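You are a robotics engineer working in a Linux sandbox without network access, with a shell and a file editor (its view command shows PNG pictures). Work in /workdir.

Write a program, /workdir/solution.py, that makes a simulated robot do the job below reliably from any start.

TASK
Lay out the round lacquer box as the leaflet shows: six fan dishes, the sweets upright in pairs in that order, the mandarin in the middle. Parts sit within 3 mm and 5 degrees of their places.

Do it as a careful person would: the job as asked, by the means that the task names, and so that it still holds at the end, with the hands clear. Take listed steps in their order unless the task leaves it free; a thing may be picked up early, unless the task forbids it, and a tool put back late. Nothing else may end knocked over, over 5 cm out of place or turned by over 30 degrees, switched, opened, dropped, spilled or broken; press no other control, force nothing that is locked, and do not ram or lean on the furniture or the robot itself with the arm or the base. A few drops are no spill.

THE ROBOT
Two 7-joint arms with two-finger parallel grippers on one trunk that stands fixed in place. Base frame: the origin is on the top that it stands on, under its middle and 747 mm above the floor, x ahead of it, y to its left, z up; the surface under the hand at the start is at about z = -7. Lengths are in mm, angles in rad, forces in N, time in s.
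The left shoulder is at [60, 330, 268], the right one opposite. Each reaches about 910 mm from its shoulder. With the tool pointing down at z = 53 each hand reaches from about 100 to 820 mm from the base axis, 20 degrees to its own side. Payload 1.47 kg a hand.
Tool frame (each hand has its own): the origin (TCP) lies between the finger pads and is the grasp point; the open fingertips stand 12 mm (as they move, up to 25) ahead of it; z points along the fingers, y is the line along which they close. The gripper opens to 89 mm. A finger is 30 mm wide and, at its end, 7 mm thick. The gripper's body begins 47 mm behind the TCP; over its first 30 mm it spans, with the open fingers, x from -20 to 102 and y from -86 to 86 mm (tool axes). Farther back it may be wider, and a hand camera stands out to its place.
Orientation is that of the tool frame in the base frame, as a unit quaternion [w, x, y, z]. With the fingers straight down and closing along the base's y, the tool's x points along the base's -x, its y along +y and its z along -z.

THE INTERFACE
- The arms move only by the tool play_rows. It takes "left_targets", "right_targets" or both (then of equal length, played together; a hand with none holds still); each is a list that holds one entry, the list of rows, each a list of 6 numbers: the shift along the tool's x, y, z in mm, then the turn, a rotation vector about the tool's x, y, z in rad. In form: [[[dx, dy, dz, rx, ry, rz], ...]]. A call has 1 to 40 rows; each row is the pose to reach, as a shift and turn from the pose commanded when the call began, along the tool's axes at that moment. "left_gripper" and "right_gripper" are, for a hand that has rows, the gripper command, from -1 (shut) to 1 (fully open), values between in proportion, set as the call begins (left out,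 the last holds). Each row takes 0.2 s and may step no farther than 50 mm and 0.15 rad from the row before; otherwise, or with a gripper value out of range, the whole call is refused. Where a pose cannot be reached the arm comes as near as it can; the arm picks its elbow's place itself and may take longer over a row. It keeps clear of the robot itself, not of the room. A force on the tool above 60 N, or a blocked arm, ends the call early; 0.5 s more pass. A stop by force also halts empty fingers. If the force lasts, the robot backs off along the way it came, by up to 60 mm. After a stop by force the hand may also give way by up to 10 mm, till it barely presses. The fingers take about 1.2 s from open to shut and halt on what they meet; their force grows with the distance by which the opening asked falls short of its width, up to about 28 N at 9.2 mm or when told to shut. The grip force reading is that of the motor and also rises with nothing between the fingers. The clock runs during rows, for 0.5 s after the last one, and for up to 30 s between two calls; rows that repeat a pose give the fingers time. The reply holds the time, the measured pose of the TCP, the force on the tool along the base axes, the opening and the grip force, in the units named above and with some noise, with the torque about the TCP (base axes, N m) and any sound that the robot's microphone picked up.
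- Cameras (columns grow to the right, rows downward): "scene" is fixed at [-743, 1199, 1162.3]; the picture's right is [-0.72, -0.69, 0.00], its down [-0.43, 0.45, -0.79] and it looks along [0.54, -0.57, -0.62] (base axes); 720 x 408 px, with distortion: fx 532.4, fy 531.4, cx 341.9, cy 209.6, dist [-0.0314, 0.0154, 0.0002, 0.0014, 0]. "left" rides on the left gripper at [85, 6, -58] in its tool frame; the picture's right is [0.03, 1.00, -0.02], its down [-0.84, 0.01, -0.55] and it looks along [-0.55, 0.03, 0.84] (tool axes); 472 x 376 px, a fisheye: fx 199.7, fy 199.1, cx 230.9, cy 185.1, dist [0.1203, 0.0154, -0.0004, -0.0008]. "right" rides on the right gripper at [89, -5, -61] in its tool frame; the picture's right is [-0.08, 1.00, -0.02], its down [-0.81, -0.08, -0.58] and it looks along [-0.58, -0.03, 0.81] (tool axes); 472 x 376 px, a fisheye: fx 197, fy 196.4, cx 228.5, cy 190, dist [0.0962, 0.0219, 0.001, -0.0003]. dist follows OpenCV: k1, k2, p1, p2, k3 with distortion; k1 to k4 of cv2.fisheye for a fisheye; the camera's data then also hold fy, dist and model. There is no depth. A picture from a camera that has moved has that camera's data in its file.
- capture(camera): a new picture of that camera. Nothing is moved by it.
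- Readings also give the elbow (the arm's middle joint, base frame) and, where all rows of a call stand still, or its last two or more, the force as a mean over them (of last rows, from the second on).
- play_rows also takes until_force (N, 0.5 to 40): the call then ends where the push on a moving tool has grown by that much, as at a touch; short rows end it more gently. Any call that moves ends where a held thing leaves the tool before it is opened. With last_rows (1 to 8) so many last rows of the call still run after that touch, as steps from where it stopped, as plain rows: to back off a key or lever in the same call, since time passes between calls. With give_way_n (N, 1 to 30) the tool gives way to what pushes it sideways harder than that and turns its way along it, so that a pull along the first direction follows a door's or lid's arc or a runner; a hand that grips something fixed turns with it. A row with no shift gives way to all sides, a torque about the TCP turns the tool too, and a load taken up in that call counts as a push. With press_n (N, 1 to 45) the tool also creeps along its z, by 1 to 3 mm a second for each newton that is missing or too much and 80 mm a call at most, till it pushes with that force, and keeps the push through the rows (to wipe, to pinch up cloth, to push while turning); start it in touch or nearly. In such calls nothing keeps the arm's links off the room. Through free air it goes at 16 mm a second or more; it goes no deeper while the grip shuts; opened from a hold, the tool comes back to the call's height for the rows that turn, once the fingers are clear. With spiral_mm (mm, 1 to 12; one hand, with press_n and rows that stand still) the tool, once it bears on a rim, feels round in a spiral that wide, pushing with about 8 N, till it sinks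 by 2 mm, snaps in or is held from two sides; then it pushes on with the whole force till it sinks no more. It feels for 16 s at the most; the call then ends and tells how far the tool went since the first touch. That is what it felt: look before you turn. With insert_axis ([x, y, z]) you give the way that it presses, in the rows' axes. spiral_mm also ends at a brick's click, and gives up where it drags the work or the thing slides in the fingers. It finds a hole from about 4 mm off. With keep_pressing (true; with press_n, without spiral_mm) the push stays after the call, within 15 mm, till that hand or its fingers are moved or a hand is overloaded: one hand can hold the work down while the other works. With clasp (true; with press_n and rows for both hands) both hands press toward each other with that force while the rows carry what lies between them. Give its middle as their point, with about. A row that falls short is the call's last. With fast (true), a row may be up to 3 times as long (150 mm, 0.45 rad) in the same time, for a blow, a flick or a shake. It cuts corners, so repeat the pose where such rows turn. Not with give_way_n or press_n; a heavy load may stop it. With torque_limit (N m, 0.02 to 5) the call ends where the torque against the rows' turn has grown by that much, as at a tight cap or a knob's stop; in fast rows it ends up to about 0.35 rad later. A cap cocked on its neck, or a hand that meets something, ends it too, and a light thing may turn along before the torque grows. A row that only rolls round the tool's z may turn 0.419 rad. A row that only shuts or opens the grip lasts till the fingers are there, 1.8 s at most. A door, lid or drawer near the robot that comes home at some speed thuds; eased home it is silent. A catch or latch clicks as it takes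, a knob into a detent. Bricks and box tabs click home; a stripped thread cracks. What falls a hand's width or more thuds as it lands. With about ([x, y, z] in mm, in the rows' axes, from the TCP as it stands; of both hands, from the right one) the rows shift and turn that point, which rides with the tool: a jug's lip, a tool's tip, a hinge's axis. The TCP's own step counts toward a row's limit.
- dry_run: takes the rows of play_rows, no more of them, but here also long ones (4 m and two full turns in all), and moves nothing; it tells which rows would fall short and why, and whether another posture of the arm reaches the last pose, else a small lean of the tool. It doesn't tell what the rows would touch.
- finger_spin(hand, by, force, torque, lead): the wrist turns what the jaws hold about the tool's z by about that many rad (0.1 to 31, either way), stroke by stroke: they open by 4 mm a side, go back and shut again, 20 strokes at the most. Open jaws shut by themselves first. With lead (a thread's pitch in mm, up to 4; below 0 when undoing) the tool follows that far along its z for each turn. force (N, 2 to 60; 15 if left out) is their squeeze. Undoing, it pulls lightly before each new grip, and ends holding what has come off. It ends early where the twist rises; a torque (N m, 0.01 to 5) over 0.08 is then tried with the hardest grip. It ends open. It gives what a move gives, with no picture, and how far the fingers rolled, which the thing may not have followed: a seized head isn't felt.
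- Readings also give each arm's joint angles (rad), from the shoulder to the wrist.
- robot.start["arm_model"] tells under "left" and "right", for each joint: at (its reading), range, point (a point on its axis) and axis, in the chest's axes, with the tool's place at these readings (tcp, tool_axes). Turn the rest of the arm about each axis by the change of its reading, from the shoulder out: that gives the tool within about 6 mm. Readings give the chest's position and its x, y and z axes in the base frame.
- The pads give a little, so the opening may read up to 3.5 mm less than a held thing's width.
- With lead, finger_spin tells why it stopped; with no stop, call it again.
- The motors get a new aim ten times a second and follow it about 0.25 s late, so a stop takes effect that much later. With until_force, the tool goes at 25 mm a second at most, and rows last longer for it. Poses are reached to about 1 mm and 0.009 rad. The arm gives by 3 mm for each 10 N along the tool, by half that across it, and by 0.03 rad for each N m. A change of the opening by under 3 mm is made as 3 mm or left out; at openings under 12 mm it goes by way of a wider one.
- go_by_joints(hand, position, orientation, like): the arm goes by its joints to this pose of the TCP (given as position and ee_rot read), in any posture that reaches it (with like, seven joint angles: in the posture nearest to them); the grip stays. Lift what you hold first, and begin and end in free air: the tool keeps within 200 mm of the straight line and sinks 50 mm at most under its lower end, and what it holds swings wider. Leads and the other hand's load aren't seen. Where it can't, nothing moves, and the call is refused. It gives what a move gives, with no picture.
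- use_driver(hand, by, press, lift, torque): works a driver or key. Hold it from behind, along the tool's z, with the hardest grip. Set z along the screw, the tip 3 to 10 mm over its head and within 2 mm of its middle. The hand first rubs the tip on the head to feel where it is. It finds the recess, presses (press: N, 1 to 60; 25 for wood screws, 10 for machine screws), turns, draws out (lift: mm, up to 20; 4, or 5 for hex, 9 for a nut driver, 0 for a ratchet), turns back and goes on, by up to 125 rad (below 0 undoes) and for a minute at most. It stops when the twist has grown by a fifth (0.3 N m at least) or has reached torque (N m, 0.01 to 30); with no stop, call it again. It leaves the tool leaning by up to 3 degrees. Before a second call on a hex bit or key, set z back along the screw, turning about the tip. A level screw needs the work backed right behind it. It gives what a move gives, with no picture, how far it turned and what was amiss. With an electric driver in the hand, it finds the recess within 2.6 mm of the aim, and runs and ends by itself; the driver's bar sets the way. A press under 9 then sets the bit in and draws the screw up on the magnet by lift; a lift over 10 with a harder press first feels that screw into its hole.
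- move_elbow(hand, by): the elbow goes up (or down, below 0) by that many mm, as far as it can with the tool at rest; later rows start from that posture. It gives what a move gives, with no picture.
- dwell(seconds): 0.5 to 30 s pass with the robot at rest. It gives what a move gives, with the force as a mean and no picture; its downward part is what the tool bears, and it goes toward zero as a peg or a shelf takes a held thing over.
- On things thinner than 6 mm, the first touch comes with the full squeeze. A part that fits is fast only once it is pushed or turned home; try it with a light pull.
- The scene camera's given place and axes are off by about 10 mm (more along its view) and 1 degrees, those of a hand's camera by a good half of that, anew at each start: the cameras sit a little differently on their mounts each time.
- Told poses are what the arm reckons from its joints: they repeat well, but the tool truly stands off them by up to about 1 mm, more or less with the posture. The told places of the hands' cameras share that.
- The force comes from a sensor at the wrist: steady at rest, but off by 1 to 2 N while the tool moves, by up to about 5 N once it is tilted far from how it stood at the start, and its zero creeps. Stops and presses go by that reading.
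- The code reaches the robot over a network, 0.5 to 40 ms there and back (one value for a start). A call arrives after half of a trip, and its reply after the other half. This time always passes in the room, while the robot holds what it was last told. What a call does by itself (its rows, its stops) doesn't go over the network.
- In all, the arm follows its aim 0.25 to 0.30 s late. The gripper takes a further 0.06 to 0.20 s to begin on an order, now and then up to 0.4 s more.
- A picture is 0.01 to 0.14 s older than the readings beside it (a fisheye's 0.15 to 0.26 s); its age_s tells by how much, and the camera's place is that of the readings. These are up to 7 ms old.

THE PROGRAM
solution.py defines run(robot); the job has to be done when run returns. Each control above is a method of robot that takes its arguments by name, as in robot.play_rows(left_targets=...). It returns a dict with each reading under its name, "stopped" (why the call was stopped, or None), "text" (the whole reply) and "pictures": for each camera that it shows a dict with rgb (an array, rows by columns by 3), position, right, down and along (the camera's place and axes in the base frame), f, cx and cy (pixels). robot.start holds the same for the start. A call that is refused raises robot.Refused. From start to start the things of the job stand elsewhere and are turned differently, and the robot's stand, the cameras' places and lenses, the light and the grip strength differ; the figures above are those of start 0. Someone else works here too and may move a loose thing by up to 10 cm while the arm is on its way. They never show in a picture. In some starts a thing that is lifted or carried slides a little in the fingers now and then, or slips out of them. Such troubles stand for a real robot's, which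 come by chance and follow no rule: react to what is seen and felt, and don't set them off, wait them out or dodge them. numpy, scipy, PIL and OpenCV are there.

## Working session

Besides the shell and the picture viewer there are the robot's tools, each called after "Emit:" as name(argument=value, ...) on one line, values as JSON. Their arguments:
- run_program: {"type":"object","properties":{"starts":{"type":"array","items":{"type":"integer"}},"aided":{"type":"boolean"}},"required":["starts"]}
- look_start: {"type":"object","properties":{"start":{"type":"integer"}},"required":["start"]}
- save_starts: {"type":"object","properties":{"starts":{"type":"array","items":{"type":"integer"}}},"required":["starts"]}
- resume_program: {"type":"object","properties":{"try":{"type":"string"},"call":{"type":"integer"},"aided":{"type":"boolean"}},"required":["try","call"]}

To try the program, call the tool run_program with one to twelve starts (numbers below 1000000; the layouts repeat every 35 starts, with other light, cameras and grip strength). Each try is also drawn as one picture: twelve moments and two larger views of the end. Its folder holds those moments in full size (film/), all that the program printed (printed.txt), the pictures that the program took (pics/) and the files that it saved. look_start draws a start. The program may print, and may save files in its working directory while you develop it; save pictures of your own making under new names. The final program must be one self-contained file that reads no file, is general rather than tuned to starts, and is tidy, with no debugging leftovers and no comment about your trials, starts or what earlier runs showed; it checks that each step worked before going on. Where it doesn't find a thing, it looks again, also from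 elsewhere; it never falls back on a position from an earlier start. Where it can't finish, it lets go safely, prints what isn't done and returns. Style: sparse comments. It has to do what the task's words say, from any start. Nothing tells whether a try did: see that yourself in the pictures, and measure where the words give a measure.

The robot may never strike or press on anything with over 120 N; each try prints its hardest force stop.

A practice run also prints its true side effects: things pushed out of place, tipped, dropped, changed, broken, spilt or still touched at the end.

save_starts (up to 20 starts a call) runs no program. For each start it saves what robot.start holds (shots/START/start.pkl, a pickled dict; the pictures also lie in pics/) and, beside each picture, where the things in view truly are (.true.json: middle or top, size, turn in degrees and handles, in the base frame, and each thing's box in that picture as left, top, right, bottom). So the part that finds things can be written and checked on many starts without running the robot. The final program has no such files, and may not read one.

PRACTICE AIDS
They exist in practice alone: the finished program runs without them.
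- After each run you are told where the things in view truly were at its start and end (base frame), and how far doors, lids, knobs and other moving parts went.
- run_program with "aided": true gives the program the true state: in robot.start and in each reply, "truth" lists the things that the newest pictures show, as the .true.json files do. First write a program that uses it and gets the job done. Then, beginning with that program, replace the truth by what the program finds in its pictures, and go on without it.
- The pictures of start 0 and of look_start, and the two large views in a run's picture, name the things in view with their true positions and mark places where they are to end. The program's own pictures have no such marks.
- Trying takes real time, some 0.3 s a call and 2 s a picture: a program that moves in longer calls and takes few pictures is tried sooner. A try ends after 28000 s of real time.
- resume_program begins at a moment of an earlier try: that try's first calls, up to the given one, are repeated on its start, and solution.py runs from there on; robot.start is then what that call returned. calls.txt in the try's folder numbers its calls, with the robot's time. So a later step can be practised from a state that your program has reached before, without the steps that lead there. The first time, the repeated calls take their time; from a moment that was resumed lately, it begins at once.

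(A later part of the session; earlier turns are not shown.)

```bash
cd /workdir && cat src/e_hand.py src/f_scene.py
```

```text
SHOULDER = np.array([60.0, 330.0, 268.0])
FULLY_OPEN = 88.7
HIGH = 330.0


def tool_axes(yaw, tilt):
    yaw, tilt = np.broadcast_arrays(yaw, tilt)
    out, c, s = unit(yaw), np.cos(tilt)[..., None], np.sin(tilt)[..., None]
    return np.stack([s * UP - c * out, np.cross(UP, out), -s * out - c * UP], -1)


def raised(poses, by):
    return poses + np.asarray(by, float)[..., None] * [0, 0, 1, 0, 0]


def at_height(poses, height):
    return raised(poses, height - poses[..., 2])


class Hand:
    """One arm. Rows count from the pose last commanded, so that pose is tracked as `aim`."""

    def __init__(self, robot, name):
        self.robot, self.name = robot, name
        self.side = 1 if name == "left" else -1
        self.base = SHOULDER * [1, self.side, 0]
        self.table, self.wood, self.mount_error = -5.0, np.zeros(2), np.zeros(6)
        self.stalled = False
        self.read(robot.start)
        self.aim, self.aim_axes = self.position, self.axes
        position, axes = camera_place(robot.start["pictures"][name])
        self.mount = self.axes.T @ (position - self.position), self.axes.T @ axes
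        self.rest = self.overhead(1.1, 400)

    def read(self, reply):
        self.position, self.force, self.joints, turn = (
            np.array(reply[f"{self.name}_{key}"], float) for key in ("position", "force", "joint angles", "ee_rot"))
        self.axes = Rotation.from_quat(np.roll(turn, -1)).as_matrix()
        self.opening = reply[f"{self.name}_width"]
        self.clamps = reply[f"{self.name}_finger_force"] > 8 and self.opening > 1.5
        return reply["stopped"]

    @property
    def pose(self):
        wrist = np.pi + self.side * self.joints[6]
        roll = wrist + wrapped(bearing(self.aim_axes[:, 1]) - np.pi / 2 - bearing(self.aim - self.base) - wrist)
        return np.r_[self.aim - self.table * UP, roll, np.arctan2(self.aim_axes[2, 0], -self.aim_axes[2, 2])]

    @property
    def contorted(self):
        return self.stalled or abs(self.joints[2]) > 1.4 or abs(self.joints[4]) > 1.5 or self.joints[5] < 0

    def yaw(self, poses):
        return bearing(poses[..., :3] - self.base) + poses[..., 3]

    def frame(self, poses):
        return tool_axes(self.yaw(poses), poses[..., 4])

    def carried(self, poses, points):
        """Where points of the tool frame are at each pose."""
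        return poses[..., None, :3] + points @ np.swapaxes(self.frame(poses), -1, -2)

    def poses(self, places, yaws, tilt):
        rolls = (yaws - bearing(places - self.base)) % (2 * np.pi)
        return np.concatenate([places, np.stack(np.broadcast_arrays(rolls, tilt), -1)], -1)

    def to_polar(self, poses):
        offset = poses[..., :3] - self.base
        return np.concatenate([np.stack([span(offset), bearing(offset)], -1), poses[..., 2:]], -1)

    def from_polar(self, polar):
        return np.concatenate([(self.base + polar[..., :1] * unit(polar[..., 1]))[..., :2], polar[..., 2:]], -1)

    def overhead(self, outward, radius):
        return self.from_polar(np.array([radius, self.side * outward, HIGH, np.pi, 0.25]))

    def between(self, start, end, shares):
        """Poses on the way from start to end, which bends round the arm's base."""
        start, end = self.to_polar(start)[..., None, :], self.to_polar(end)[..., None, :]
        return self.from_polar(start + np.reshape(shares, (-1, 1)) * (end - start))

    def effort(self, start, end, step=45.0):
        """How many rows the way takes at full speed."""
        start, end = self.to_polar(start), self.to_polar(end)
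        out, round_, up, roll, tilt = np.moveaxis(end - start, -1, 0)
        length = np.sqrt(out ** 2 + (round_ * np.maximum(start[..., 0], end[..., 0])) ** 2 + up ** 2)
        return np.maximum(length / step, np.hypot(round_ + roll, tilt) / 0.13)

    def strain(self, poses):
        """A cost that grows as the arm folds up, stretches out or runs out of roll."""
        flange = poses[..., :3] - 247 * self.frame(poses)[..., 2] - self.base - SHOULDER * UP
        reach = np.hypot(span(flange) - 76, flange[..., 2])
        return ((excess(215 - span(flange)) / 20) ** 2 + (excess(146 - reach) / 5) ** 2 + (excess(reach - 600) / 20) ** 2
                + (excess(np.abs(poses[..., 3] - np.pi) - 2.85) / 0.07) ** 2)

    def rows(self, poses):
        """Poses as rows, with turns that run on smoothly beyond half a circle."""
        shifts = (poses[:, :3] + self.table * UP - self.aim) @ self.aim_axes
        turns = np.r_[np.zeros((1, 3)), Rotation.from_matrix(self.aim_axes.T @ self.frame(poses)).as_rotvec()]
        for before, turn in zip(turns, turns[1:]):
            turn += 2 * np.pi * normalised(turn) * round((before - turn) @ normalised(turn) / (2 * np.pi))
        return np.c_[shifts, turns[1:]]

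    def targets(self, rows):
        return {f"{self.name}_targets": [rows.tolist()]}

    def out_of_reach(self, path):
        """The first pose on a path that the arm would not reach, or None."""
        legs = [(a, b, self.effort(a, b)) for a, b in zip([self.pose] + path, path) if self.effort(a, b) > 0.01]
        stride = max(3.0, sum(effort for _, _, effort in legs) / (40 - len(legs)))
        poses = [self.between(a, b, np.linspace(0, 1, int(effort / stride) + 2)[1:]) for a, b, effort in legs]
        poses = np.concatenate(poses or [[self.pose]])
        rows = self.rows(poses)
        within_a_turn = np.logical_and.accumulate(np.linalg.norm(rows[:, 3:], axis=1) < 5.4)
        short = re.search(r"fall short: row (\d+)", self.robot.dry_run(**self.targets(rows[within_a_turn]))["text"])
        return poses[int(short[1]) - 1] if short else None

    def move(self, goal, step=45.0, **guard):
        """Ease over to a pose. Returns why the arm did not get there, or None."""
        effort = self.effort(self.pose, goal, step)
        if effort > 22:
            return self.move(self.between(self.pose, goal, 0.5)[0], step, **guard) or self.move(goal, step, **guard)
        rows = np.arange(int(effort) + 3) + 0.5
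        speeds = np.minimum(2, np.minimum(rows, rows[::-1]))
        poses = self.between(self.pose, goal, np.r_[np.cumsum(speeds) / speeds.sum(), 1])
        reply = self.robot.play_rows(**self.targets(self.rows(poses)), **guard)
        stopped = self.read(reply)
        self.aim, self.aim_axes = goal[:3] + self.table * UP, self.frame(goal)
        miss, twist = self.position - self.aim, Rotation.from_matrix(self.aim_axes.T @ self.axes).as_rotvec()
        if not stopped and np.linalg.norm(np.r_[miss, 100 * twist]) > (2.5 if "out of reach" in reply["text"] else 12):
            stopped, self.stalled = "the arm fell short", True
        trust = 1.0 if stopped else 0.4 if step <= 15 else 0.15
        self.aim, self.aim_axes = self.aim + trust * miss, self.aim_axes @ Rotation.from_rotvec(trust * twist).as_matrix()
        return stopped

    def follow(self, path, step=45.0):
        for start, goal in zip([self.pose] + path, path):
            stopped = self.effort(start, goal, 15.0) > 0.02 and self.move(goal, step)
            if stopped:
                raise Trouble(stopped)

    def lower(self, goal, step, force=3.0):
        """Feel the way straight down to a pose. Returns how far above it the hand was stopped twice."""
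        touch = np.inf
        while self.move(goal, step, until_force=force):
            self.aim, self.aim_axes = np.r_[goal[:2], self.position[2]], self.frame(goal)
            if touch - self.position[2] < 1:
                break
            touch = self.position[2]
        return self.position[2] - self.table - goal[2]

    def wait(self, **order):
        return self.read(self.robot.play_rows(**self.targets(np.zeros((2, 6))), **order))

    def open_to(self, opening):
        self.wait(**{f"{self.name}_gripper": float(np.clip(2 * opening / FULLY_OPEN - 1, -1, 1))})

    def settle_at(self, opening):
        """Set the jaws and wait till they are at rest: they bounce on soft things."""
        self.open_to(opening)
        for _ in range(5):
            before = self.opening
            if not self.wait() and abs(self.opening - before) < 0.5:
                break

    def straighten(self):
        """Bring the elbow back over the line from the shoulder to the hand."""
        pose, self.stalled = self.to_polar(self.pose), False
        like = [-self.side * pose[1], -0.4, 0.0, 2.2, 0.0, 1.2, self.side * (pose[3] - np.pi)]
        turn = np.roll(Rotation.from_matrix(self.aim_axes).as_quat(), 1)
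        self.read(self.robot.go_by_joints(hand=self.name, position=self.aim.tolist(), orientation=turn.tolist(),
                                          like=np.array(like).tolist()))

    def look(self):
        return View(self.robot.capture(camera=self.name)["pictures"][self.name], self)


class Scene:
    """What is known of the table: the box, the parts of the set, and the room around them."""

    def __init__(self):
        self.box = self.first_yaw = self.room = self.tray = None
        self.white = np.array([-0.15, 0.2])
        self.things = []

    def placed(self, key):
        return next((thing for thing in self.things if thing.place == key), None)

    def loose(self, kind):
        return [thing for thing in self.things if thing.kind == kind and thing.place is None]

    def dishes_in_box(self):
        return [thing for thing in self.things if thing.kind == "dish" and thing.place is not None]

    def unseen(self, kinds):
        """One entry for each part of these kinds whose whereabouts are not known."""
        known = [thing.kind for thing in self.things]
        return [kind for kind in kinds for _ in range(len(PLACES[kind]) - known.count(kind))]

    def parts(self, near, without=None, reach=190):
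        return [thing for thing in self.things if thing is not without and span(thing.at - near) < reach]

    def bodies(self, near, without=None, reach=190):
        return [body for body in (self.box, self.tray) if body] + self.parts(near, without, reach)

    def tray_gap(self, points):
        return self.tray.level_gap(points) if self.tray else np.full(points.shape[:-1], 999.0)

    def set_gap(self, points, without=None):
        """Level distance from the box and the parts."""
        gap = span(points - self.box.at) - BOX_RADIUS * self.box.scale
        for thing in self.things:
            if thing is not without:
                gap = np.minimum(gap, thing.distance(points * [1, 1, 0] + (thing.at[2] + 2) * UP))
        return gap

    def covered(self, points, margin=0.0):
        return np.min([self.set_gap(points), self.tray_gap(points), stand_gap(points * [1, 1, 0])], 0) < margin

    def floor(self, at):
        """The height at which a round thing stands at this place."""
        height = TRAY_FLOOR if self.tray_gap(at) < 0 else 0.0
        if span(at - self.box.at) < BOX_RADIUS * self.box.scale:
            height = BOX_FLOOR + DISH_FLOOR * (span(at - self.box.at) > DISH_INNER * self.box.scale)
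        return height * self.box.scale

    def target(self, key):
        """A part in its place. A sweet's place lies halfway between what the box and its dish say."""
        target = self.box.place(key)
        dish = self.placed(key[:1]) if len(key) == 2 else None
        if dish:
            cell = self.box.place(key[:1])
            by_dish = dish.at + turned(target.at - cell.at, dish.yaw - cell.yaw)
            target.at[:2] = (target.at + by_dish)[:2] / 2
        return target

    def move_box(self, box):
        for thing in self.things:
            if span(thing.at - self.box.at) < BOX_RADIUS * box.scale:
                thing.at = box.at + turned(thing.at - self.box.at, box.yaw - self.box.yaw)
                thing.yaw += box.yaw - self.box.yaw
        self.box = box

    def track_box(self, views, held=()):
        """Fit the box anew; False if it is not about where it was."""
        dishes, past = self.dishes_in_box(), self.parts(self.box.at) + list(held)
        for reaches in ((3, 2), (8, 5, 3, 2)):
            box, share = fit_box(views, self.box, dishes, past, reaches)
            if share > 0.55:
                self.move_box(box)
                return True
        return False

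    def locate_box(self, views):
        """Fit the box, also if it has been moved; its cells keep their numbers."""
        at = find_box(views, self.box.scale)
        if at is not None and span(at - self.box.at) < 8 and self.track_box(views):
            return True
        self.move_box(replace(self.box, at=self.box.at if at is None else at))
        self.move_box(fit_box(views, self.box, self.dishes_in_box(), (), (10, 6, 4))[0])
        self.move_box(replace(self.box, yaw=box_yaw(views, self.box, self.dishes_in_box())))
        return self.track_box(views)

    def track(self, views, thing):
        """Fit a part anew; False if it is not about where it was."""
        past = self.bodies(thing.at, thing, 130)
        if thing.kind == "dish":
            fitted, share = fit_dish(views, thing, past, (3, 2) if thing.place else (8, 5, 3, 2.5))
            found = share > 0.65
        else:
            fitted, share = fit_round(views, thing, past)
            found = share > 0.58 and contrast(views, fitted) > 0.085 and colour_misfit(views, fitted, self.white) < 6
        if found:
            thing.at, thing.yaw = fitted.at, fitted.yaw
        return found

    def detect(self, views, kind, around, reach):
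        """Forget the loose parts like `kind` around a place, and find them there afresh."""
        kinds, scale = SWEETS if kind in SWEETS else (kind,), self.box.scale
        self.things = [thing for thing in self.things
                       if thing.place is not None or thing.kind not in kinds or span(thing.at - around) > reach]
        kept = [thing.at for thing in self.things if kind == "dish" or thing.kind != "dish"]

        def wanted(points):
            apart = np.min([span(points - at) for at in kept] + [stand_gap(points + 20 * UP) + 15], 0)
            return (span(points - around) < reach + 10) & (apart > 22) & (self.room.gap(points + 140 * UP) > 0)

        missing = self.unseen(kinds)
        if not missing:
            return
        if kind == "dish":
            found = find_dishes(views, scale, self.covered, wanted)[:len(missing)]
        else:
            spots = find_rounds(views, missing, scale, around, reach + 40, self.floor, wanted)
            if len(missing) > 6 and len(spots) > 6:
                self.white = np.median([colours_of(views, fits[0])[1, :2] for fits in spots[:10]], 0)
            found = name_rounds(views, spots, self.white)
        for thing in found:
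            self.things.append(thing)
            thing.place = next((key for key in PLACES[thing.kind] if span(self.target(key).at - thing.at) < 8), None)
```

```bash
cd /workdir && cat src/g_plan.py
```

```text
TILTS, BACK_TILTS = (0.0, 0.2, 0.35, 0.5, 0.65, 0.85), (-0.3, -0.45)
HOVER, CARRY = 60.0, 47.0
COST_LIMIT, CRAMP_LIMIT = 14.0, 3.0


@dataclass(frozen=True, eq=False)
class Grasp:
    """How a part sits in the hand: its foot from the TCP and its yaw, both against the tool's yaw."""
    tilt: float
    offset: np.ndarray
    turn: float
    width: float
    tight: float
    loose: float
    cost: float

    def poses(self, hand, at, yaws):
        return hand.poses(at - turned(self.offset, yaws), yaws, self.tilt)

    def held(self, thing, tcp, yaw):
        return replace(thing, at=tcp + turned(self.offset, yaw), yaw=yaw + self.turn)


@dataclass(eq=False)
class Move:
    cost: float
    hand: Hand
    thing: Thing
    grasp: Grasp
    opening: float
    pick: np.ndarray
    target: Thing
    put: np.ndarray
    is_push: bool = False

    def end_near(self, pose):
        return min(self.pick, self.put, key=lambda end: span(end - pose))


def tilt_cost(tilt):
    return 2 * tilt + 10 * excess(tilt - 0.6)


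def round_grasps(thing, firmer=0.0):
    """Sweets are held near one end of the pads, which keeps the fingers off the side wall of their dish."""
    shape, scale = thing.shape, thing.scale
    width = shape.width * scale
    tight, loose = width - shape.squeeze - firmer, width + (8 if shape is MANDARIN else 1.1)
    for tilt in TILTS:
        for along in (0,) if shape is MANDARIN and tilt < 0.3 else (-9,) if tilt else (-8, 8):
            edge, rib = np.array([[along, 0, 0], [-RIB_HALF, 0, -RIB_START]] + tip_ahead(tight) * UP) @ tool_axes(0, tilt).T
            height = shape.grip_height * scale
            if shape is not MANDARIN:
                height = min(height, (DISH_HEIGHT - DISH_FLOOR) * scale - rib[2] + edge[2])
            yield Grasp(tilt, edge - height * UP, 0.0, width, tight, loose, tilt_cost(tilt))


def push_grasps(sweet):
    """A sweet against one pad. A ball is pushed above its dish's rim, a cookie with the rib just over it."""
    scale, is_ball = sweet.scale, sweet.shape is BALL
    width = scale * (BALL_AT_RIM if is_ball else sweet.shape.width)
    lowest = [-PLATE_HALF, 0, 0] if is_ball else [-RIB_HALF, 0, -RIB_START]
    for tilt, opening, side in product(TILTS, (width + 8, 70 * scale, FULLY_OPEN), (-1, 1)):
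        for along in (-11.5,) if tilt else (-8, 0, 8):
            points = [[along, side * (opening - width) / 2, 0], lowest] + tip_ahead(opening) * UP
            middle, low = points @ tool_axes(0, tilt).T
            offset = np.r_[middle[:2], low[2] - 0.5 - (DISH_HEIGHT - DISH_FLOOR) * scale]
            yield Grasp(tilt, offset, -side * np.pi / 2, opening, opening, opening, tilt_cost(tilt) + abs(along) / 30)


def dish_grasps(dish, to_box):
    """Across the dish, or else by one wall; on the way to the box, only by what will stand above it."""
    scale, deep = dish.scale, 9.0 if to_box else 13.0
    holds = [([-1.1, 0, DISH_HEIGHT], 0.0, 60.7, deep, 0.0)]
    holds += [(RIM_POINTS[k], bearing(RIM_NORMALS[k]), 5.0, depth, 3.5 if to_box else 2.0)
              for k, depth in ((7, deep), (15, deep), (23, deep), (54, 12.0), (73, 12.0))]
    for (point, closing, width, depth, cost), tilt in product(holds, TILTS if to_box else TILTS + BACK_TILTS):
        slope, way = max(np.tan(abs(tilt)), 1e-6), np.copysign(1, tilt)
        to_middle = (scale * depth * slope - min(30 * np.cos(tilt), scale * depth / slope)) / 2
        on_rim = tool_axes(0, tilt) @ [-way * PLATE_HALF, 0, tip_ahead(scale * width - 2)] + [way * to_middle, 0, scale * depth]
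        for turn in (np.pi / 2 - closing, -np.pi / 2 - closing):
            yield Grasp(tilt, on_rim - scale * turned(point, turn), turn, scale * width, scale * width - 10,
                        scale * width + 7, cost + 3 * abs(tilt) + 15 * excess(slope - depth / 30))


def ring_grasps(box):
    """The box is held by spreading the fingers in its middle ring."""
    width = 2 * (np.sqrt((RING_INSIDE * box.scale) ** 2 - PLATE_HALF ** 2) - PLATE_THICK)
    for tilt in (0.0, -0.12):
        offset = tip_ahead(width) * tool_axes(0, tilt)[:, 2] - (BOX_HEIGHT * box.scale - 5.5) * UP
        yield Grasp(tilt, offset, 0.0, width, width + 12, width - 9, 8 * abs(tilt))


def shortfall(gaps, wanted, leeway):
    return (excess(wanted - gaps.min(-1)) / leeway) ** 2


def stretch(hand, at):
    """How far a place is outside the ring in which a hand can take any roll."""
    return excess(np.abs(span(at - hand.base) - 440) - 190) / 15


def finger_points(opening):
    return np.concatenate(gripper_parts(opening)[:2])


class Planner:
    """Chooses hand, grasp, place and route by one cost: strain on the arm and nearness to anything."""

    def __init__(self, scene, hands):
        self.scene, self.hands = scene, hands
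        self.failed, self.left_behind = [], []

    def risk(self, hand, poses, opening, bodies=()):
        bulk = hand.carried(poses, hand_bulk(opening))
        return (hand.strain(poses) + shortfall(stand_gap(bulk, hand.side), 16, 6) + shortfall(bulk[..., 2], 25, 4)
                + shortfall(nearest_gap(bodies, bulk, 10.0), 10, 3) + shortfall(self.scene.room.gap(bulk), 20, 9))

    def finger_risk(self, hand, poses, opening, bodies, wanted, leeway):
        fingers = hand.carried(poses, finger_points(opening))
        gaps = np.minimum(nearest_gap(bodies, fingers, wanted), stand_gap(fingers))
        return shortfall(gaps, wanted, leeway) + shortfall(gaps, 0, 0.25) + shortfall(span(fingers - hand.base), 88, 4)

    @staticmethod
    def misgiving(hand, poses, failed, breadth=1.0):
        """A cost for poses like those that have already failed."""
        return sum(weight * np.exp(-(((poses - pose) / [20, 20, 60, 0.3, 0.1] / breadth) ** 2).sum(-1))
                   for other, pose, weight in failed if other is hand)

    def route(self, hand, start, goal, opening, level, load=None, without=None):
        """Waypoints to a goal, at least as high as `level`, turning where there is room to."""
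        a, b = hand.to_polar(start), hand.to_polar(goal)
        routes = []
        for lift in (0, 35, 80, 160, 230):
            up, over = (at_height(end, max(end[2], min(level + lift, HIGH))) for end in (a, b))
            routes.append([up, up, over, over])
            for share in (0.0, 0.5, 1.0):
                radius, azimuth = a[:2] + share * (b[:2] - a[:2])
                for via in (np.clip(radius, 280, 560), 260, 380, 500):
                    routes.append([up, np.r_[via, azimuth, up[2:]], np.r_[via, azimuth, over[2:]], over])
        routes = hand.from_polar(np.array([[a, *route, b] for route in routes]))
        points = finger_points(opening)[::8] if load is None else load
        bodies = self.scene.bodies(start[:3], without, 2000)
        lengths = hand.effort(routes[:, :-1], routes[:, 1:]).sum(1) / 20
        lengths += excess(routes[:, 1, 2] - level) / (300 if load is None else 80)

        def risk(poses):
            low = hand.carried(poses, points)
            gaps = np.minimum(nearest_gap(bodies, low, 5.0), stand_gap(low, hand.side) - 5)
            return self.risk(hand, poses, opening) + shortfall(gaps, 5, 1.5) + shortfall(self.scene.room.gap(low), 10, 6)

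        at_ends = risk(np.array([start, goal]))
        best, choice = np.inf, 0
        for index in np.argsort(lengths, kind="stable"):
            if lengths[index] < best:
                poses = hand.between(routes[index, :-1], routes[index, 1:], np.linspace(0, 1, 13)[1:]).reshape(-1, 5)
                excused = [cost * (span(poses - end) < 25) for cost, end in zip(at_ends, (start, goal))]
                cost = lengths[index] + excess(risk(poses) - np.maximum(*excused)).max()
                best, choice = min((best, choice), (cost, index))
        return list(routes[choice, 1:])

    def carry_route(self, hand, thing, grasp, start, put):
        level = CARRY * thing.scale - grasp.offset[2]
        outline = RIM_POINTS[::3] * [1, 1, 0] if thing.kind == "dish" else thing.shape.radius * CIRCLE[::6]
        load = (grasp.offset + thing.scale * turned(outline, grasp.turn)) @ tool_axes(0, grasp.tilt)
        start = at_height(start, max(level, start[2]))
        return [start] + self.route(hand, start, at_height(put, level), grasp.width, level, load, thing)

    def stands(self, hand, ideal):
        """Poses beside some ideal ones from which to take a picture, and their costs."""
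        shifts = np.concatenate([np.zeros((1, 3))] + [reach * CIRCLE[::9] for reach in (35, 80, 140, 210)])
        poses = ideal[:, None] + np.pad(shifts, ((0, 0), (0, 2)))
        costs = self.risk(hand, poses, FULLY_OPEN) + stretch(hand, poses[..., :3]) / 4 + span(shifts) / 60
        costs += shortfall(self.scene.room.gap(hand.carried(poses, lattice([-15, 15], [-50, 0, 50], [20]).reshape(-1, 3))), 10, 6)
        return poses.reshape(-1, 5), costs.ravel()

    def viewpoints(self, hand, at, height, turn):
        """Poses from which the hand's camera looks down on a place, past the fingers, and their costs."""
        yaws = turn + np.linspace(0, 2 * np.pi, 12, endpoint=False)
        ideal = hand.poses(at * [1, 1, 0] + height * UP - tool_axes(yaws, 0.3) @ hand.mount[0], yaws, 0.3)
        poses, costs = self.stands(hand, ideal)
        sights = normalised(at - hand.carried(poses, hand.mount[0][None])[:, 0])
        low_in_picture = (sights * (hand.frame(poses) @ hand.mount[1][:, 1])).sum(1)
        return poses, costs + (excess(low_in_picture + 0.1) / 0.06) ** 2

    def picks(self, hand, thing, grasp, yaws):
        """The poses at which a part can be taken, with the best opening for each and its cost."""
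        poses, bodies = grasp.poses(hand, thing.at, yaws), self.scene.bodies(thing.at, thing)
        openings = grasp.width + np.array([14, 8, 3])
        costs = np.array([self.finger_risk(hand, poses, opening, bodies, wanted, 1.2) + cost
                          for opening, wanted, cost in zip(openings, (3.0, 2.5, 0.5), (0, 0.4, 4))])
        cost = costs.min(0) + self.risk(hand, poses, openings[0], bodies) + self.misgiving(hand, poses, self.failed)
        return poses, openings[costs.argmin(0)], cost

    def puts(self, hand, thing, grasp, target):
        """The poses at which a part can be let go, and their costs."""
        bodies = self.scene.bodies(target.at, thing)
        if target.place and thing.kind != "dish":
            flips = [0, np.pi] if grasp.tilt else [np.pi * (grasp.offset[0] < 0)]
            flip, askew, inward, aside = lattice(flips, np.radians(np.arange(-16, 17, 4)), np.arange(0.5, 3.1, 0.5),
                                                 [0.4, 1.2]).reshape(-1, 4).T
            to_wall = target.yaw + target.place[1] * np.pi / 2
            at = target.at - inward[:, None] * unit(target.yaw) - aside[:, None] * unit(to_wall)
            poses = grasp.poses(hand, at, to_wall + askew + flip)
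            rib = tool_axes(0, grasp.tilt)[2] @ [-RIB_HALF, 0, tip_ahead(grasp.tight) - RIB_START]
            poses = at_height(poses, target.at[2] + (DISH_HEIGHT - DISH_FLOOR) * thing.scale - rib)
            cost = (self.finger_risk(hand, raised(poses, 2.5), grasp.tight, bodies, 2.5, 1.0) + 0.1 * inward ** 2
                    + self.finger_risk(hand, raised(poses, 1.5), grasp.loose, bodies, 1.0, 1.0) + 0.3 * aside ** 2)
        else:
            yaws = np.array([target.yaw - grasp.turn]) if target.place else np.radians(np.arange(0, 360, 30))
            poses = grasp.poses(hand, target.at, yaws)
            cost = self.finger_risk(hand, poses, grasp.loose, bodies, 1.0, 0.8)
        return poses, cost + self.risk(hand, poses, grasp.loose, bodies) + self.misgiving(hand, poses, self.failed)

    def push_poses(self, hand, sweet, grasp, target, yaws):
        """Where pushes begin and end, and how far from its target each leaves the sweet."""
        ways = unit(yaws + grasp.turn)
        ends = sweet.at + excess(ways @ (target.at - sweet.at))[..., None] * ways
        return grasp.poses(hand, sweet.at - (2.0 if sweet.shape is BALL else 1.0) * ways, yaws), grasp.poses(hand, ends, yaws), span(ends - target.at)

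    def pushes(self, sweet, target):
        """Ways to push a sweet that is in its dish nearer to its place."""
        moves, bodies, error = [], self.scene.bodies(sweet.at, sweet, 150), target.at - sweet.at
        for hand, grasp in product(self.hands, push_grasps(sweet)):
            yaws = bearing(error) - grasp.turn + np.radians(np.arange(-56, 57, 7))
            starts, ends, rests = self.push_poses(hand, sweet, grasp, target, yaws)
            useful = (rests < span(error) - 0.4) & (hand.strain(starts) < COST_LIMIT)
            if useful.any():
                starts, ends = starts[useful], ends[useful]
                costs = (grasp.cost + 5 * rests[useful] / span(error) + self.risk(hand, starts, grasp.loose, bodies)
                         + self.misgiving(hand, starts, self.failed) + hand.effort(hand.pose, starts) / 40)
                for poses, leeway in ((starts, 0.8), (ends, 1.2)):
                    costs += self.finger_risk(hand, raised(poses, 1.5), grasp.loose, bodies, 2.0, leeway)
                moves += [Move(cost, hand, sweet, grasp, grasp.loose, start, target, end, True)
                          for cost, start, end in zip(costs, starts, ends) if cost < COST_LIMIT]
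        return moves

    def cramp(self, at):
        """How awkward a place is for both hands."""
        nearest = min(span(at - hand.base) for hand in self.hands)
        return min(stretch(hand, at) for hand in self.hands) + excess(200 - nearest) / 10

    def handy_turn(self, keys):
        """The turn of the box that brings the first of these places to hand, and the next ones if it can."""
        box = self.scene.box

        def cost(turn):
            cramps = np.array([self.cramp(replace(box, yaw=box.yaw + turn).place(key).at) for key in keys])
            later = np.minimum(cramps, CRAMP_LIMIT) @ 0.7 ** np.arange(len(keys))
            return 2 * cramps[0] + later + 0.4 * (abs(turn) + abs(wrapped(box.yaw + turn - self.scene.first_yaw)))

        return min(np.radians([k for k in range(-120, 121, 15) if abs(k) > 15]), key=cost)

    def box_turns(self, turn):
        """Ways to turn the box where it stands."""
        box, moves = self.scene.box, []
        for hand, grasp in product(self.hands, ring_grasps(box)):
            starts = grasp.poses(hand, box.at, np.radians(np.arange(0, 360, 15)))
            ways = starts[:, None] + np.linspace(0, turn, 5)[:, None] * [0, 0, 0, 1, 0]
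            costs = self.risk(hand, ways, grasp.width) + self.misgiving(hand, ways, self.failed) + 0.1 * (ways[..., 3] - np.pi) ** 2
            moves += [Move(grasp.cost + cost, hand, box, grasp, grasp.loose, way[0], box, way[-1], True)
                      for cost, way in zip(costs.max(1), ways) if cost < COST_LIMIT]
        return moves

    def spare_places(self, thing, targets):
        """Free spots, on the table or for a sweet on the tray, from where some hand can go on to the box."""
        scene, spots = self.scene, level_grid(0, step=12).reshape(-1, 3)
        room = {"dish": 75, "mandarin": 50}.get(thing.kind, 30)
        if thing.kind in SWEETS:
            gaps = np.where(scene.tray_gap(spots) < -30, scene.set_gap(spots, thing), 0)
        else:
            gaps = np.min([scene.set_gap(spots, thing), scene.tray_gap(spots), stand_gap(spots), scene.room.gap(spots)], 0)

        onward = np.min([stretch(hand, spots) + min(stretch(hand, target.at) for target in targets)
                         for hand in self.hands], 0)
        costs = onward + excess(room - gaps) + span(spots - thing.at) / 200 + 99 * (span(spots - thing.at) < 25)
        places = []
        while len(places) < 5 and gaps[costs.argmin()] > room - 6:
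            spot = spots[costs.argmin()]
            places.append(replace(thing, at=spot + scene.floor(spot) * UP, place=None))
            costs[span(spots - spot) < 50] = np.inf
        return places

    def moves(self, things, targets):
        """Ways to bring one of the parts to one of the targets."""
        moves = []
        for hand, thing in product(self.hands, things):
            is_dish = thing.kind == "dish"
            firmer = 1.2 * min(2, sum(span(thing.at - at) < 5 for at in self.left_behind))
            for grasp in dish_grasps(thing, targets[0].place) if is_dish else round_grasps(thing, firmer):
                yaws = np.array([thing.yaw - grasp.turn]) if is_dish else np.radians(np.arange(0, 360, 7.5))
                yaws = yaws[hand.strain(grasp.poses(hand, thing.at, yaws)) < COST_LIMIT]
                if not len(yaws) or grasp.cost > COST_LIMIT:
                    continue
                picks, openings, pick_costs = self.picks(hand, thing, grasp, yaws)
                pick_costs += grasp.cost + hand.effort(hand.pose, picks) / 150 + span(thing.at - hand.base) / 1500
                for target in targets if pick_costs.min() < COST_LIMIT else []:
                    puts, put_costs = self.puts(hand, thing, grasp, target)
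                    costs = pick_costs[:, None] + put_costs + hand.effort(picks[:, None], puts) / 80
                    moves += [Move(costs[k].min(), hand, thing, grasp, openings[k], picks[k], target, puts[costs[k].argmin()])
                              for k in np.argsort(costs.min(1))[:8]]
        return [move for move in moves if move.cost < COST_LIMIT]

    def plan(self, things, targets):
        """Moves to a target and, where these are all awkward, to a handier spot first."""
        moves = self.moves(things, targets)
        for thing in things if min((move.cost for move in moves), default=np.inf) > 5 else []:
            for spare in self.spare_places(thing, targets):
                onward = [move.cost for move in self.moves([spare], targets)]
                if onward:
                    moves += [replace(move, cost=move.cost + min(onward) + 1) for move in self.moves([thing], [spare])]
        return moves

    def approach(self, hand, goal):
        return self.route(hand, hand.pose, goal, hand.opening, min(goal[2], 90)) if self.scene.room else [goal]

    def whole_way(self, move):
        carry = [] if move.is_push else self.carry_route(move.hand, move.thing, move.grasp, move.pick, move.put)
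        return self.approach(move.hand, raised(move.pick, HOVER)) + [move.pick] + carry + [move.put]
```

```bash
cd /workdir && cat src/h_job.py
```

```text
class Job:
    def __init__(self, robot):
        self.robot = robot
        self.troubles = Trouble, robot.Refused
        self.hands = [Hand(robot, "right"), Hand(robot, "left")]
        self.scene = Scene()
        self.planner = Planner(self.scene, self.hands)
        self.hand = self.hands[0]
        self.holding = None
        self.hints, self.box_lost = {}, False

    def use(self, hand):
        """Only one hand works at a time; the other waits out of the way."""
        if hand is not self.hand:
            self.go(self.hand.rest)
        self.hand = hand
        if hand.contorted:
            self.straighten()

    def straighten(self):
        self.go(self.hand.overhead(-0.5, 360))
        with suppress(self.robot.Refused):
            self.hand.straighten()

    def go(self, goal):
        self.hand.follow(self.planner.approach(self.hand, goal))

    def open_to(self, opening):
        """The jaws do not move by less than 3 mm, so small changes go by way of a wider opening."""
        change = opening - self.hand.opening
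        if 0.8 < change < 3 and opening < FULLY_OPEN:
            self.hand.settle_at(opening + 5)
        if not -1.5 < change < 0.8:
            self.hand.open_to(opening)

    # Looking

    def look_from(self, poses, costs, opening=FULLY_OPEN):
        """A picture from the cheapest of these poses that the hand reaches."""
        hand, refused = self.hand, []
        for _ in range(10):
            pose = poses[np.argmin(costs + self.planner.misgiving(hand, poses, refused, 3.0))]
            if hand.out_of_reach(self.planner.approach(hand, pose) + [raised(pose, 15)]) is None:
                self.go(pose)
                self.open_to(opening)
                return hand.look()
            refused.append((hand, pose, 4.0))
        raise Trouble("no viewpoint is in reach")

    def inspect(self, at, height, turn=0.0):
        """Two pictures from over a place, with the wrist rolled in between."""
        options = {hand: self.planner.viewpoints(hand, at, height, turn) for hand in self.hands}
        self.use(min(options, key=lambda hand: np.sort(options[hand][1])[:6].mean() + 0.5 * (hand is not self.hand)))
        poses, costs = options[self.hand]
        return [self.look_from(poses, costs + weight * np.abs(np.abs(poses[:, 3] - self.hand.pose[3]) - apart))
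                for apart, weight in ((0.0, 0.1), (2.0, 2.0))]

    def survey(self, turn):
        """Pictures of the whole table from high up."""
        views = []
        for hand in self.hands:
            self.use(hand)
            self.go(hand.rest)
            self.open_to(FULLY_OPEN)
            for outward, radius in ((0.1 + turn, 400), (-0.85 + turn, 400), (-1.1 + turn, 240), (1.1, 400)):
                hand.follow([hand.overhead(outward, radius)])
                views.append(hand.look())
        return views

    def calibrate(self, hand):
        """Find how the hand's camera sits by looking at the box all round, and the table's height by touch."""
        self.use(hand)
        box = self.scene.box
        views = [self.look_from(*self.planner.stands(hand, np.array([[*box.at[:2], *stand]])))
                 for stand in ((180, 2.8, 0.25), (100, 0.8, 0), (100, 2.3, 0), (100, 3.9, 0), (100, 5.5, 0), (170, 4.6, 0.3))]
        for scale in (1.0, 1.06, 0.94):
            at = find_box(views, scale)
            error, box, _ = fit_mount(views, np.zeros(6), Box(box.at if at is None else at, -np.pi / 2, scale), 6, (18, 12, 8, 4))
            box.yaw = box_yaw(views, box)
            error, box, share = fit_mount(views, error, box, 6, (3, 2))
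            if share > 0.7:
                break
        else:
            raise Trouble("the box could not be measured")
        hand.table = self.feel_table(box)
        hand.mount_error, box, _ = fit_mount(views, error, replace(box, at=box.at * [1, 1, 0]), 0.02, (3, 2, 2))
        self.scene.box = replace(box, yaw=wrapped(box.yaw + np.pi / 2, SIXTH) - np.pi / 2)

    def feel_table(self, box):
        """The table's height in the base frame, from a light touch on the floor of the box."""
        hand, opening = self.hand, 16.0
        reach = BOX_FLOOR * box.scale + tip_ahead(opening)
        places = [box.place(key) for key in PLACES["mandarin"] + PLACES["dish"]]
        poses = np.array([[*place.at + tip_ahead(opening) * UP, np.pi, 0] for place in places])
        for touch in poses[np.argsort(self.planner.risk(hand, poses, opening) + (np.arange(7) > 0))]:
            if hand.out_of_reach(self.planner.approach(hand, raised(touch, 70)) + [raised(touch, -6)]) is None:
                break
        else:
            return self.hands[0].table
        self.go(raised(touch, 70))
        self.open_to(opening)
        hand.follow([raised(touch, 26)])
        if hand.lower(raised(touch, 4), 3.0) < 2:
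            hand.lower(raised(touch, -6), 0.6)
        table = hand.position[2] - reach
        hand.follow([raised(touch, 70)])
        if abs(table - hand.table - box.at[2]) > 4.5:
            raise Trouble("the box was not felt where it was seen")
        return table

    def prepare(self, attempt):
        scene, views = self.scene, self.survey(0.07 * attempt)
        at = find_box(views)
        if at is None:
            raise Trouble("the box was not found")
        scene.box, scene.tray, scene.things = Box(at, -np.pi / 2, 1.0), None, []
        for hand in self.hands:
            hand.wood = wood_chroma([view for view in views if view.hand is hand], scene.box)
        scene.tray = find_tray(views, scene.box)
        scene.room = Room(views, scene.covered)
        self.hands.sort(key=lambda hand: span(at - hand.base))
        for hand in self.hands:
            self.calibrate(hand)
        scene.first_yaw = scene.box.yaw
        for view in views:
            view.correct(view.hand.mount_error)
        self.map_table(views if span(scene.box.at - at) < 15 else self.survey(0.0))

    def find_box(self, at, turn=0.0):
        views = self.inspect(at, 210, turn)
        if not self.scene.locate_box(views):
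            raise Trouble("the box was lost from sight")
        self.box_lost = False
        return views

    def map_table(self, views, turn=0.0):
        """Find the tray, all loose parts and the room around them."""
        scene, at = self.scene, find_box(views, self.scene.box.scale)
        if at is not None and span(at - scene.box.at) > 15:
            self.find_box(at, turn)
        scene.tray = find_tray(views, scene.box) or scene.tray
        if scene.tray is None:
            raise Trouble("the tray was not found")
        for kind in ("dish", "mandarin"):
            scene.detect(views, kind, scene.box.at, 650)
        scene.room = Room(views, scene.covered)
        scene.detect(self.inspect(scene.tray.at, 240, turn), SWEETS[0], scene.tray.at, 170)

    def search(self, kind, attempt):
        """Look for a part where it may have got to, then over the whole table."""
        scene, unseen = self.scene, self.scene.unseen([kind])
        for at in self.hints.pop(kind, []):
            scene.detect(self.inspect(at, 220 + 5 * (attempt % 5), attempt), kind, at, 150)
            if len(scene.unseen([kind])) < len(unseen):
                return
        views = self.survey(0.07 * (attempt % 4))
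        self.map_table(views, attempt)
        if len(scene.unseen([kind])) >= len(unseen):
            scene.detect(views, kind, scene.box.at, 800)

    def lose(self, thing, *places):
        self.scene.things.remove(thing)
        self.hints[thing.kind] = places

    def follow_box(self, views, held=()):
        if not self.scene.track_box(views, held):
            self.box_lost = True
            raise Trouble("the box is not where it was")

    def measure(self, thing, near, opening):
        """Measure a part and its neighbours from straight above, with the hand near a pose. False if it is gone."""
        scene, hand, views = self.scene, self.hand, []
        poses, costs = self.planner.viewpoints(hand, thing.at, 175, hand.yaw(near))
        for wish in (hand.effort(poses, near) / 8, 2 * np.abs(np.abs(poses[:, 3] - near[3]) - 1.6)):
            views.append(self.look_from(poses, costs + wish, opening))
            if span(thing.at - scene.box.at) < BOX_RADIUS:
                self.follow_box(views)
            for other in sorted(scene.parts(thing.at, thing, 65), key=lambda other: other.kind != "dish"):
                scene.track(views, other)
            if scene.track(views, thing):
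                return True
        return False

    # Moving things

    def choose(self, moves):
        """The cheapest of the moves that the arm can make."""
        planner, refused = self.planner, []
        for _ in range(min(len(moves), 16)):
            move = min(moves, key=lambda m: m.cost + np.sum(planner.misgiving(m.hand, np.array([m.pick, m.put]), refused)))
            moves.remove(move)
            self.use(move.hand)
            short = move.hand.out_of_reach(planner.whole_way(move))
            if short is None:
                planner.failed += refused
                return move
            refused.append((move.hand, move.end_near(short), 4.0))
        planner.failed = planner.failed + refused if refused else []
        self.straighten()
        raise Trouble("no grasp is in reach")

    def close_in(self, thing, near, opening):
        if not self.measure(thing, near, opening):
            self.lose(thing, thing.at)
            raise Trouble(f"the {thing.kind} is not where it was")

    def reach_down(self, move, pose, opening):
        """Bring the fingers down beside a part."""
        self.go(raised(pose, 35))
        self.open_to(opening)
        if self.hand.lower(pose, 2.0) > 2.5:
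            self.lose(move.thing, move.thing.at)
            raise Trouble(f"the fingers met something beside the {move.thing.kind}")

    def take(self, move):
        """Look at the part and grip it. False if the move has to be planned anew."""
        hand, thing, grasp, was = move.hand, move.thing, move.grasp, replace(move.thing)
        self.close_in(thing, move.pick, move.opening)
        yaw = hand.yaw(move.pick) + thing.yaw - was.yaw
        (pick,), (opening,), (cost,) = self.planner.picks(hand, thing, grasp, np.array([yaw]))
        if span(thing.at - was.at) > 8 or abs(pick[3] - move.pick[3]) > 0.2 or cost > move.cost + 2:
            return False
        self.reach_down(move, pick, opening)
        hand.settle_at(grasp.tight)
        astray = turned(pick[:3] + hand.table * UP - hand.position, -yaw) * [1, 0, 1]
        self.holding = replace(move, pick=pick, grasp=replace(grasp, offset=grasp.offset + astray))
        if not -7 < hand.opening - grasp.width < 3 or thing.kind == "dish" and not hand.clamps:
            raise Trouble(f"the {thing.kind} is not squarely in the fingers")
        return True

    def carry(self, move):
        """Bring the part over its target. Returns the move as it now has to end."""
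        planner, hand, thing, grasp, target = self.planner, move.hand, move.thing, move.grasp, move.target
        hand.follow(planner.carry_route(hand, thing, grasp, hand.pose, move.put), 30.0)
        if target.place is not None:
            self.follow_box([hand.look()], [grasp.held(thing, hand.pose[:3], hand.yaw(hand.pose))])
            target = self.scene.target(target.place)
        puts, costs = planner.puts(hand, thing, grasp, target)
        put = puts[np.argmin(costs + 10 * (puts[:, 3] - move.put[3]) ** 2)]
        hand.follow([at_height(put, hand.pose[2])], 15.0)
        return replace(move, target=target, put=put)

    def seat(self, move, asides, slack):
        """Lower a part till it bears, trying a little aside where it or a finger catches on an edge."""
        hand = self.hand
        above = hand.lower(raised(move.put, 16), 3.0) + 16
        for aside in [[0, 0]] + asides if above < 24 else []:
            goal = move.put + np.r_[turned(np.r_[aside, 0], move.target.yaw), 0, 0]
            if any(aside):
                hand.follow([raised(hand.pose, 3), raised(goal, above + 3)], 5.0)
            above = hand.lower(raised(goal, -2), 1.2) - 2
            if move.thing.kind == "dish" and not hand.clamps:
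                raise Trouble("the dish has slipped out")
            if above < slack:
                return
        raise Trouble(f"the {move.thing.kind} does not go into its place")

    def release_in_dish(self, grasp, scale):
        """Open far enough to free a sweet, but not so far that the dish hangs on the backs of the fingers."""
        hand, room = self.hand, (DISH_OUTER - DISH_INNER - 2 * DISH_WALL) * scale - 2 * PLATE_THICK - 1.1
        hand.move(at_height(hand.pose, hand.position[2] - hand.table + 1.3), 2.0)
        for _ in range(3):
            hand.settle_at(grasp.loose)
            if grasp.width < hand.opening < room:
                return
            hand.settle_at(min(grasp.tight, hand.opening - 3))
        hand.settle_at(grasp.loose)

    def set_down(self, move):
        hand, thing, grasp, place = move.hand, move.thing, move.grasp, move.target.place
        if not place:
            self.seat(move, [], 10)
        elif thing.kind == "dish":
            self.seat(move, [[0, 1.3], [0, -1.3], [1.2, 0], [-1.2, 0]], 3.5)
        else:
            self.seat(move, [[-0.9, -0.9 * place[1]], [0.9, -0.9 * place[1]]], 4.5)
        if place and thing.kind != "dish":
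            self.release_in_dish(grasp, thing.scale)
        else:
            hand.settle_at(grasp.loose + 1)
        self.holding, left = None, grasp.held(thing, hand.pose[:3], hand.yaw(hand.pose))
        thing.at, thing.yaw, thing.place = np.r_[left.at[:2], move.target.at[2]], left.yaw, place
        hand.move(raised(hand.pose, 14), 4.0)
        hand.follow([raised(move.put, HOVER)])

    def transfer(self, move):
        thing = move.thing
        if self.take(move):
            origin = thing.at
            self.set_down(self.carry(self.holding))
            if not self.measure(thing, self.hand.pose, self.hand.opening):
                self.planner.left_behind.append(origin)
                self.lose(thing, origin, thing.at)
                raise Trouble(f"the {thing.kind} has not arrived")

    def push(self, move):
        hand, sweet, was = move.hand, move.thing, move.thing.at
        self.close_in(sweet, move.pick, move.opening)
        target = self.scene.target(sweet.place)
        start, end, rest = self.planner.push_poses(hand, sweet, move.grasp, target, hand.yaw(move.pick))
        if span(sweet.at - was) < 3 and rest < self.miss(sweet.place) - 0.2:
            self.reach_down(move, start, move.opening)
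            if hand.move(end, 1.2):
                hand.move(end, 1.2)
            hand.move(raised(hand.between(end, start, 1.5 / span(end - start))[0], 12), 4.0)
            hand.follow([raised(end, HOVER)])
            sweet.at = move.grasp.held(sweet, end[:3], hand.yaw(end)).at
            self.close_in(sweet, move.pick, move.opening)

    def turn_box(self, turn):
        """Turn the box on the spot, in stages, so that the camera can tell its cells apart."""
        scene, move = self.scene, self.choose(self.planner.box_turns(turn))
        hand, grasp = move.hand, move.grasp
        poses, costs = self.planner.viewpoints(hand, scene.box.at, 175, hand.yaw(move.pick))
        self.follow_box([self.look_from(poses, costs + hand.effort(poses, move.pick) / 8, grasp.loose)])
        yaws = hand.yaw(move.pick) + np.linspace(0, turn, int(abs(turn) / 0.45) + 2)
        way = grasp.poses(hand, scene.box.at, yaws)
        self.go(raised(way[0], HOVER))
        self.box_lost = True
        if hand.lower(way[0], 2.0) > 2:
            raise Trouble("the fingers met something in the middle of the box")
        try:
            hand.settle_at(grasp.tight)
            for pose, stage in zip(way[1:], np.diff(yaws)):
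                hand.follow([pose])
                scene.move_box(replace(scene.box, yaw=scene.box.yaw + stage))
                self.follow_box([hand.look()])
        finally:
            hand.settle_at(grasp.loose)
        self.box_lost = False
        hand.follow([raised(way[-1], HOVER)], 15.0)

    def miss(self, key):
        """How far the part at a place is off, in mm; a dish's turn counts 3 mm to 5 degrees."""
        thing, target = self.scene.placed(key), self.scene.target(key)
        turn = np.degrees(abs(wrapped(thing.yaw - target.yaw))) if thing.kind == "dish" else 0
        return max(span(thing.at - target.at), 0.6 * turn)

    def let_go(self):
        """Put whatever may be held back where it came from, or else down, and draw the hand up."""
        hand, move, self.holding = self.hand, self.holding, None
        if move:
            self.lose(move.thing, move.thing.at, hand.pose[:3])
            if hand.clamps or move.thing.kind != "dish":
                with suppress(*self.troubles):
                    if span(hand.pose - move.pick) > 3:
                        hand.follow(self.planner.carry_route(hand, move.thing, move.grasp, hand.pose, move.pick), 30.0)
                hand.lower(at_height(hand.pose, move.pick[2]), 1.5)
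            hand.settle_at(max(move.grasp.loose, hand.opening + 3))
        above = hand.to_polar(at_height(hand.pose, max(hand.pose[2], 90)))
        for outward in (0, 15, 40, 80, -40):
            if not hand.move(hand.from_polar(above + [outward, 0, 0, 0, 0]), 15.0):
                break

    def wrong(self, kind, slack):
        """The places that need work. Each correction of a part makes the next one less worth while."""
        tolerance = max(slack, 2.2 if kind == "dish" else 1.6 if kind == "mandarin" else 1.2)
        return [key for key in PLACES[kind] if not self.scene.placed(key)
                or self.miss(key) > tolerance + 0.35 * self.scene.placed(key).corrections]

    def needed_turn(self, kind, keys):
        """Places right beside an arm's column are turned away from it; the box goes back before the mandarin."""
        scene, planner = self.scene, self.planner
        if scene.placed(()):
            return 0.0
        if kind == "mandarin":
            back = np.clip(wrapped(scene.first_yaw - scene.box.yaw), -2.1, 2.1)
            return back if abs(back) > 0.2 else 0.0
        if planner.cramp(scene.target(keys[0]).at) < CRAMP_LIMIT:
            return 0.0
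        return planner.handy_turn(keys[:1] + [key for key in sum(PLACES.values(), []) if not scene.placed(key)])

    def step(self, kind, keys, attempt):
        """One move towards having parts of this kind at these places."""
        scene, planner = self.scene, self.planner
        if self.box_lost:
            self.find_box(scene.box.at, attempt)
        askew = next((scene.placed(key) for key in keys if scene.placed(key)), None)
        if kind in self.hints or not askew and not scene.loose(kind):
            return self.search(kind, attempt)
        keys = [askew.place] if askew else [key for key in keys if planner.cramp(scene.target(key).at) < CRAMP_LIMIT] or keys
        turn = self.needed_turn(kind, keys)
        if turn:
            return self.turn_box(turn)
        if askew:
            askew.corrections += 1
            moves = planner.pushes(askew, scene.target(askew.place)) if kind in SWEETS else []
            if not moves and kind in SWEETS and self.miss(askew.place) < 2.7:
                return self.measure(askew, self.hand.pose, self.hand.opening)
            moves = moves or planner.plan([askew], [scene.target(askew.place)])
        else:
            moves = planner.plan(scene.loose(kind), [scene.target(key) for key in keys])
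        move = self.choose(moves)
        try:
            return self.push(move) if move.is_push else self.transfer(move)
        except self.troubles:
            planner.failed.append((move.hand, move.end_near(move.hand.pose), 3.0))
            raise

    def succeeds(self, action, *arguments):
        try:
            action(*arguments)
            return True
        except self.troubles as trouble:
            print(f"Trying again: {trouble}")
            self.let_go()
            return False

    def fill(self, kind, slack=0.0):
        """Work until all places of this kind hold their part."""
        for attempt in range(14 + 3 * len(PLACES[kind])):
            if self.wrong(kind, slack):
                self.succeeds(self.step, kind, self.wrong(kind, slack), attempt)
        if not all(map(self.scene.placed, PLACES[kind])):
            raise Trouble(f"a {kind} could not be placed")

    def review(self):
        """Look over the whole box, then closely at each part that seems to be off."""
        scene, views = self.scene, self.find_box(self.scene.box.at)
        placed = sorted((thing for thing in scene.things if thing.place is not None), key=lambda thing: len(thing.place))
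        for thing in [thing for thing in placed if not scene.track(views, thing) or self.miss(thing.place) > 2]:
            thing.corrections = 0
            self.succeeds(self.close_in, thing, self.hand.pose, FULLY_OPEN)

    def lay_out(self):
        for hand in self.hands:
            hand.follow([at_height(hand.pose, HIGH), hand.rest])
        if not any(self.succeeds(self.prepare, attempt) for attempt in range(5)):
            raise Trouble("the set was not found")
        for kind in PLACES:
            self.fill(kind)
        self.succeeds(self.review)
        for kind in PLACES:
            self.fill(kind, slack=2.5)


def run(robot):
    job = Job(robot)
    try:
        job.lay_out()
    except job.troubles as trouble:
        print(f"Giving up: {trouble}")
    with suppress(*job.troubles):
        job.let_go()
        job.go(job.hand.rest)
    for kind, keys in PLACES.items():
        wrong = [key for key in keys if not job.scene.placed(key) or job.miss(key) > 3]
        if wrong:
            print(f"Not done: {kind}, {len(wrong)} of {len(keys)} not in place")
```

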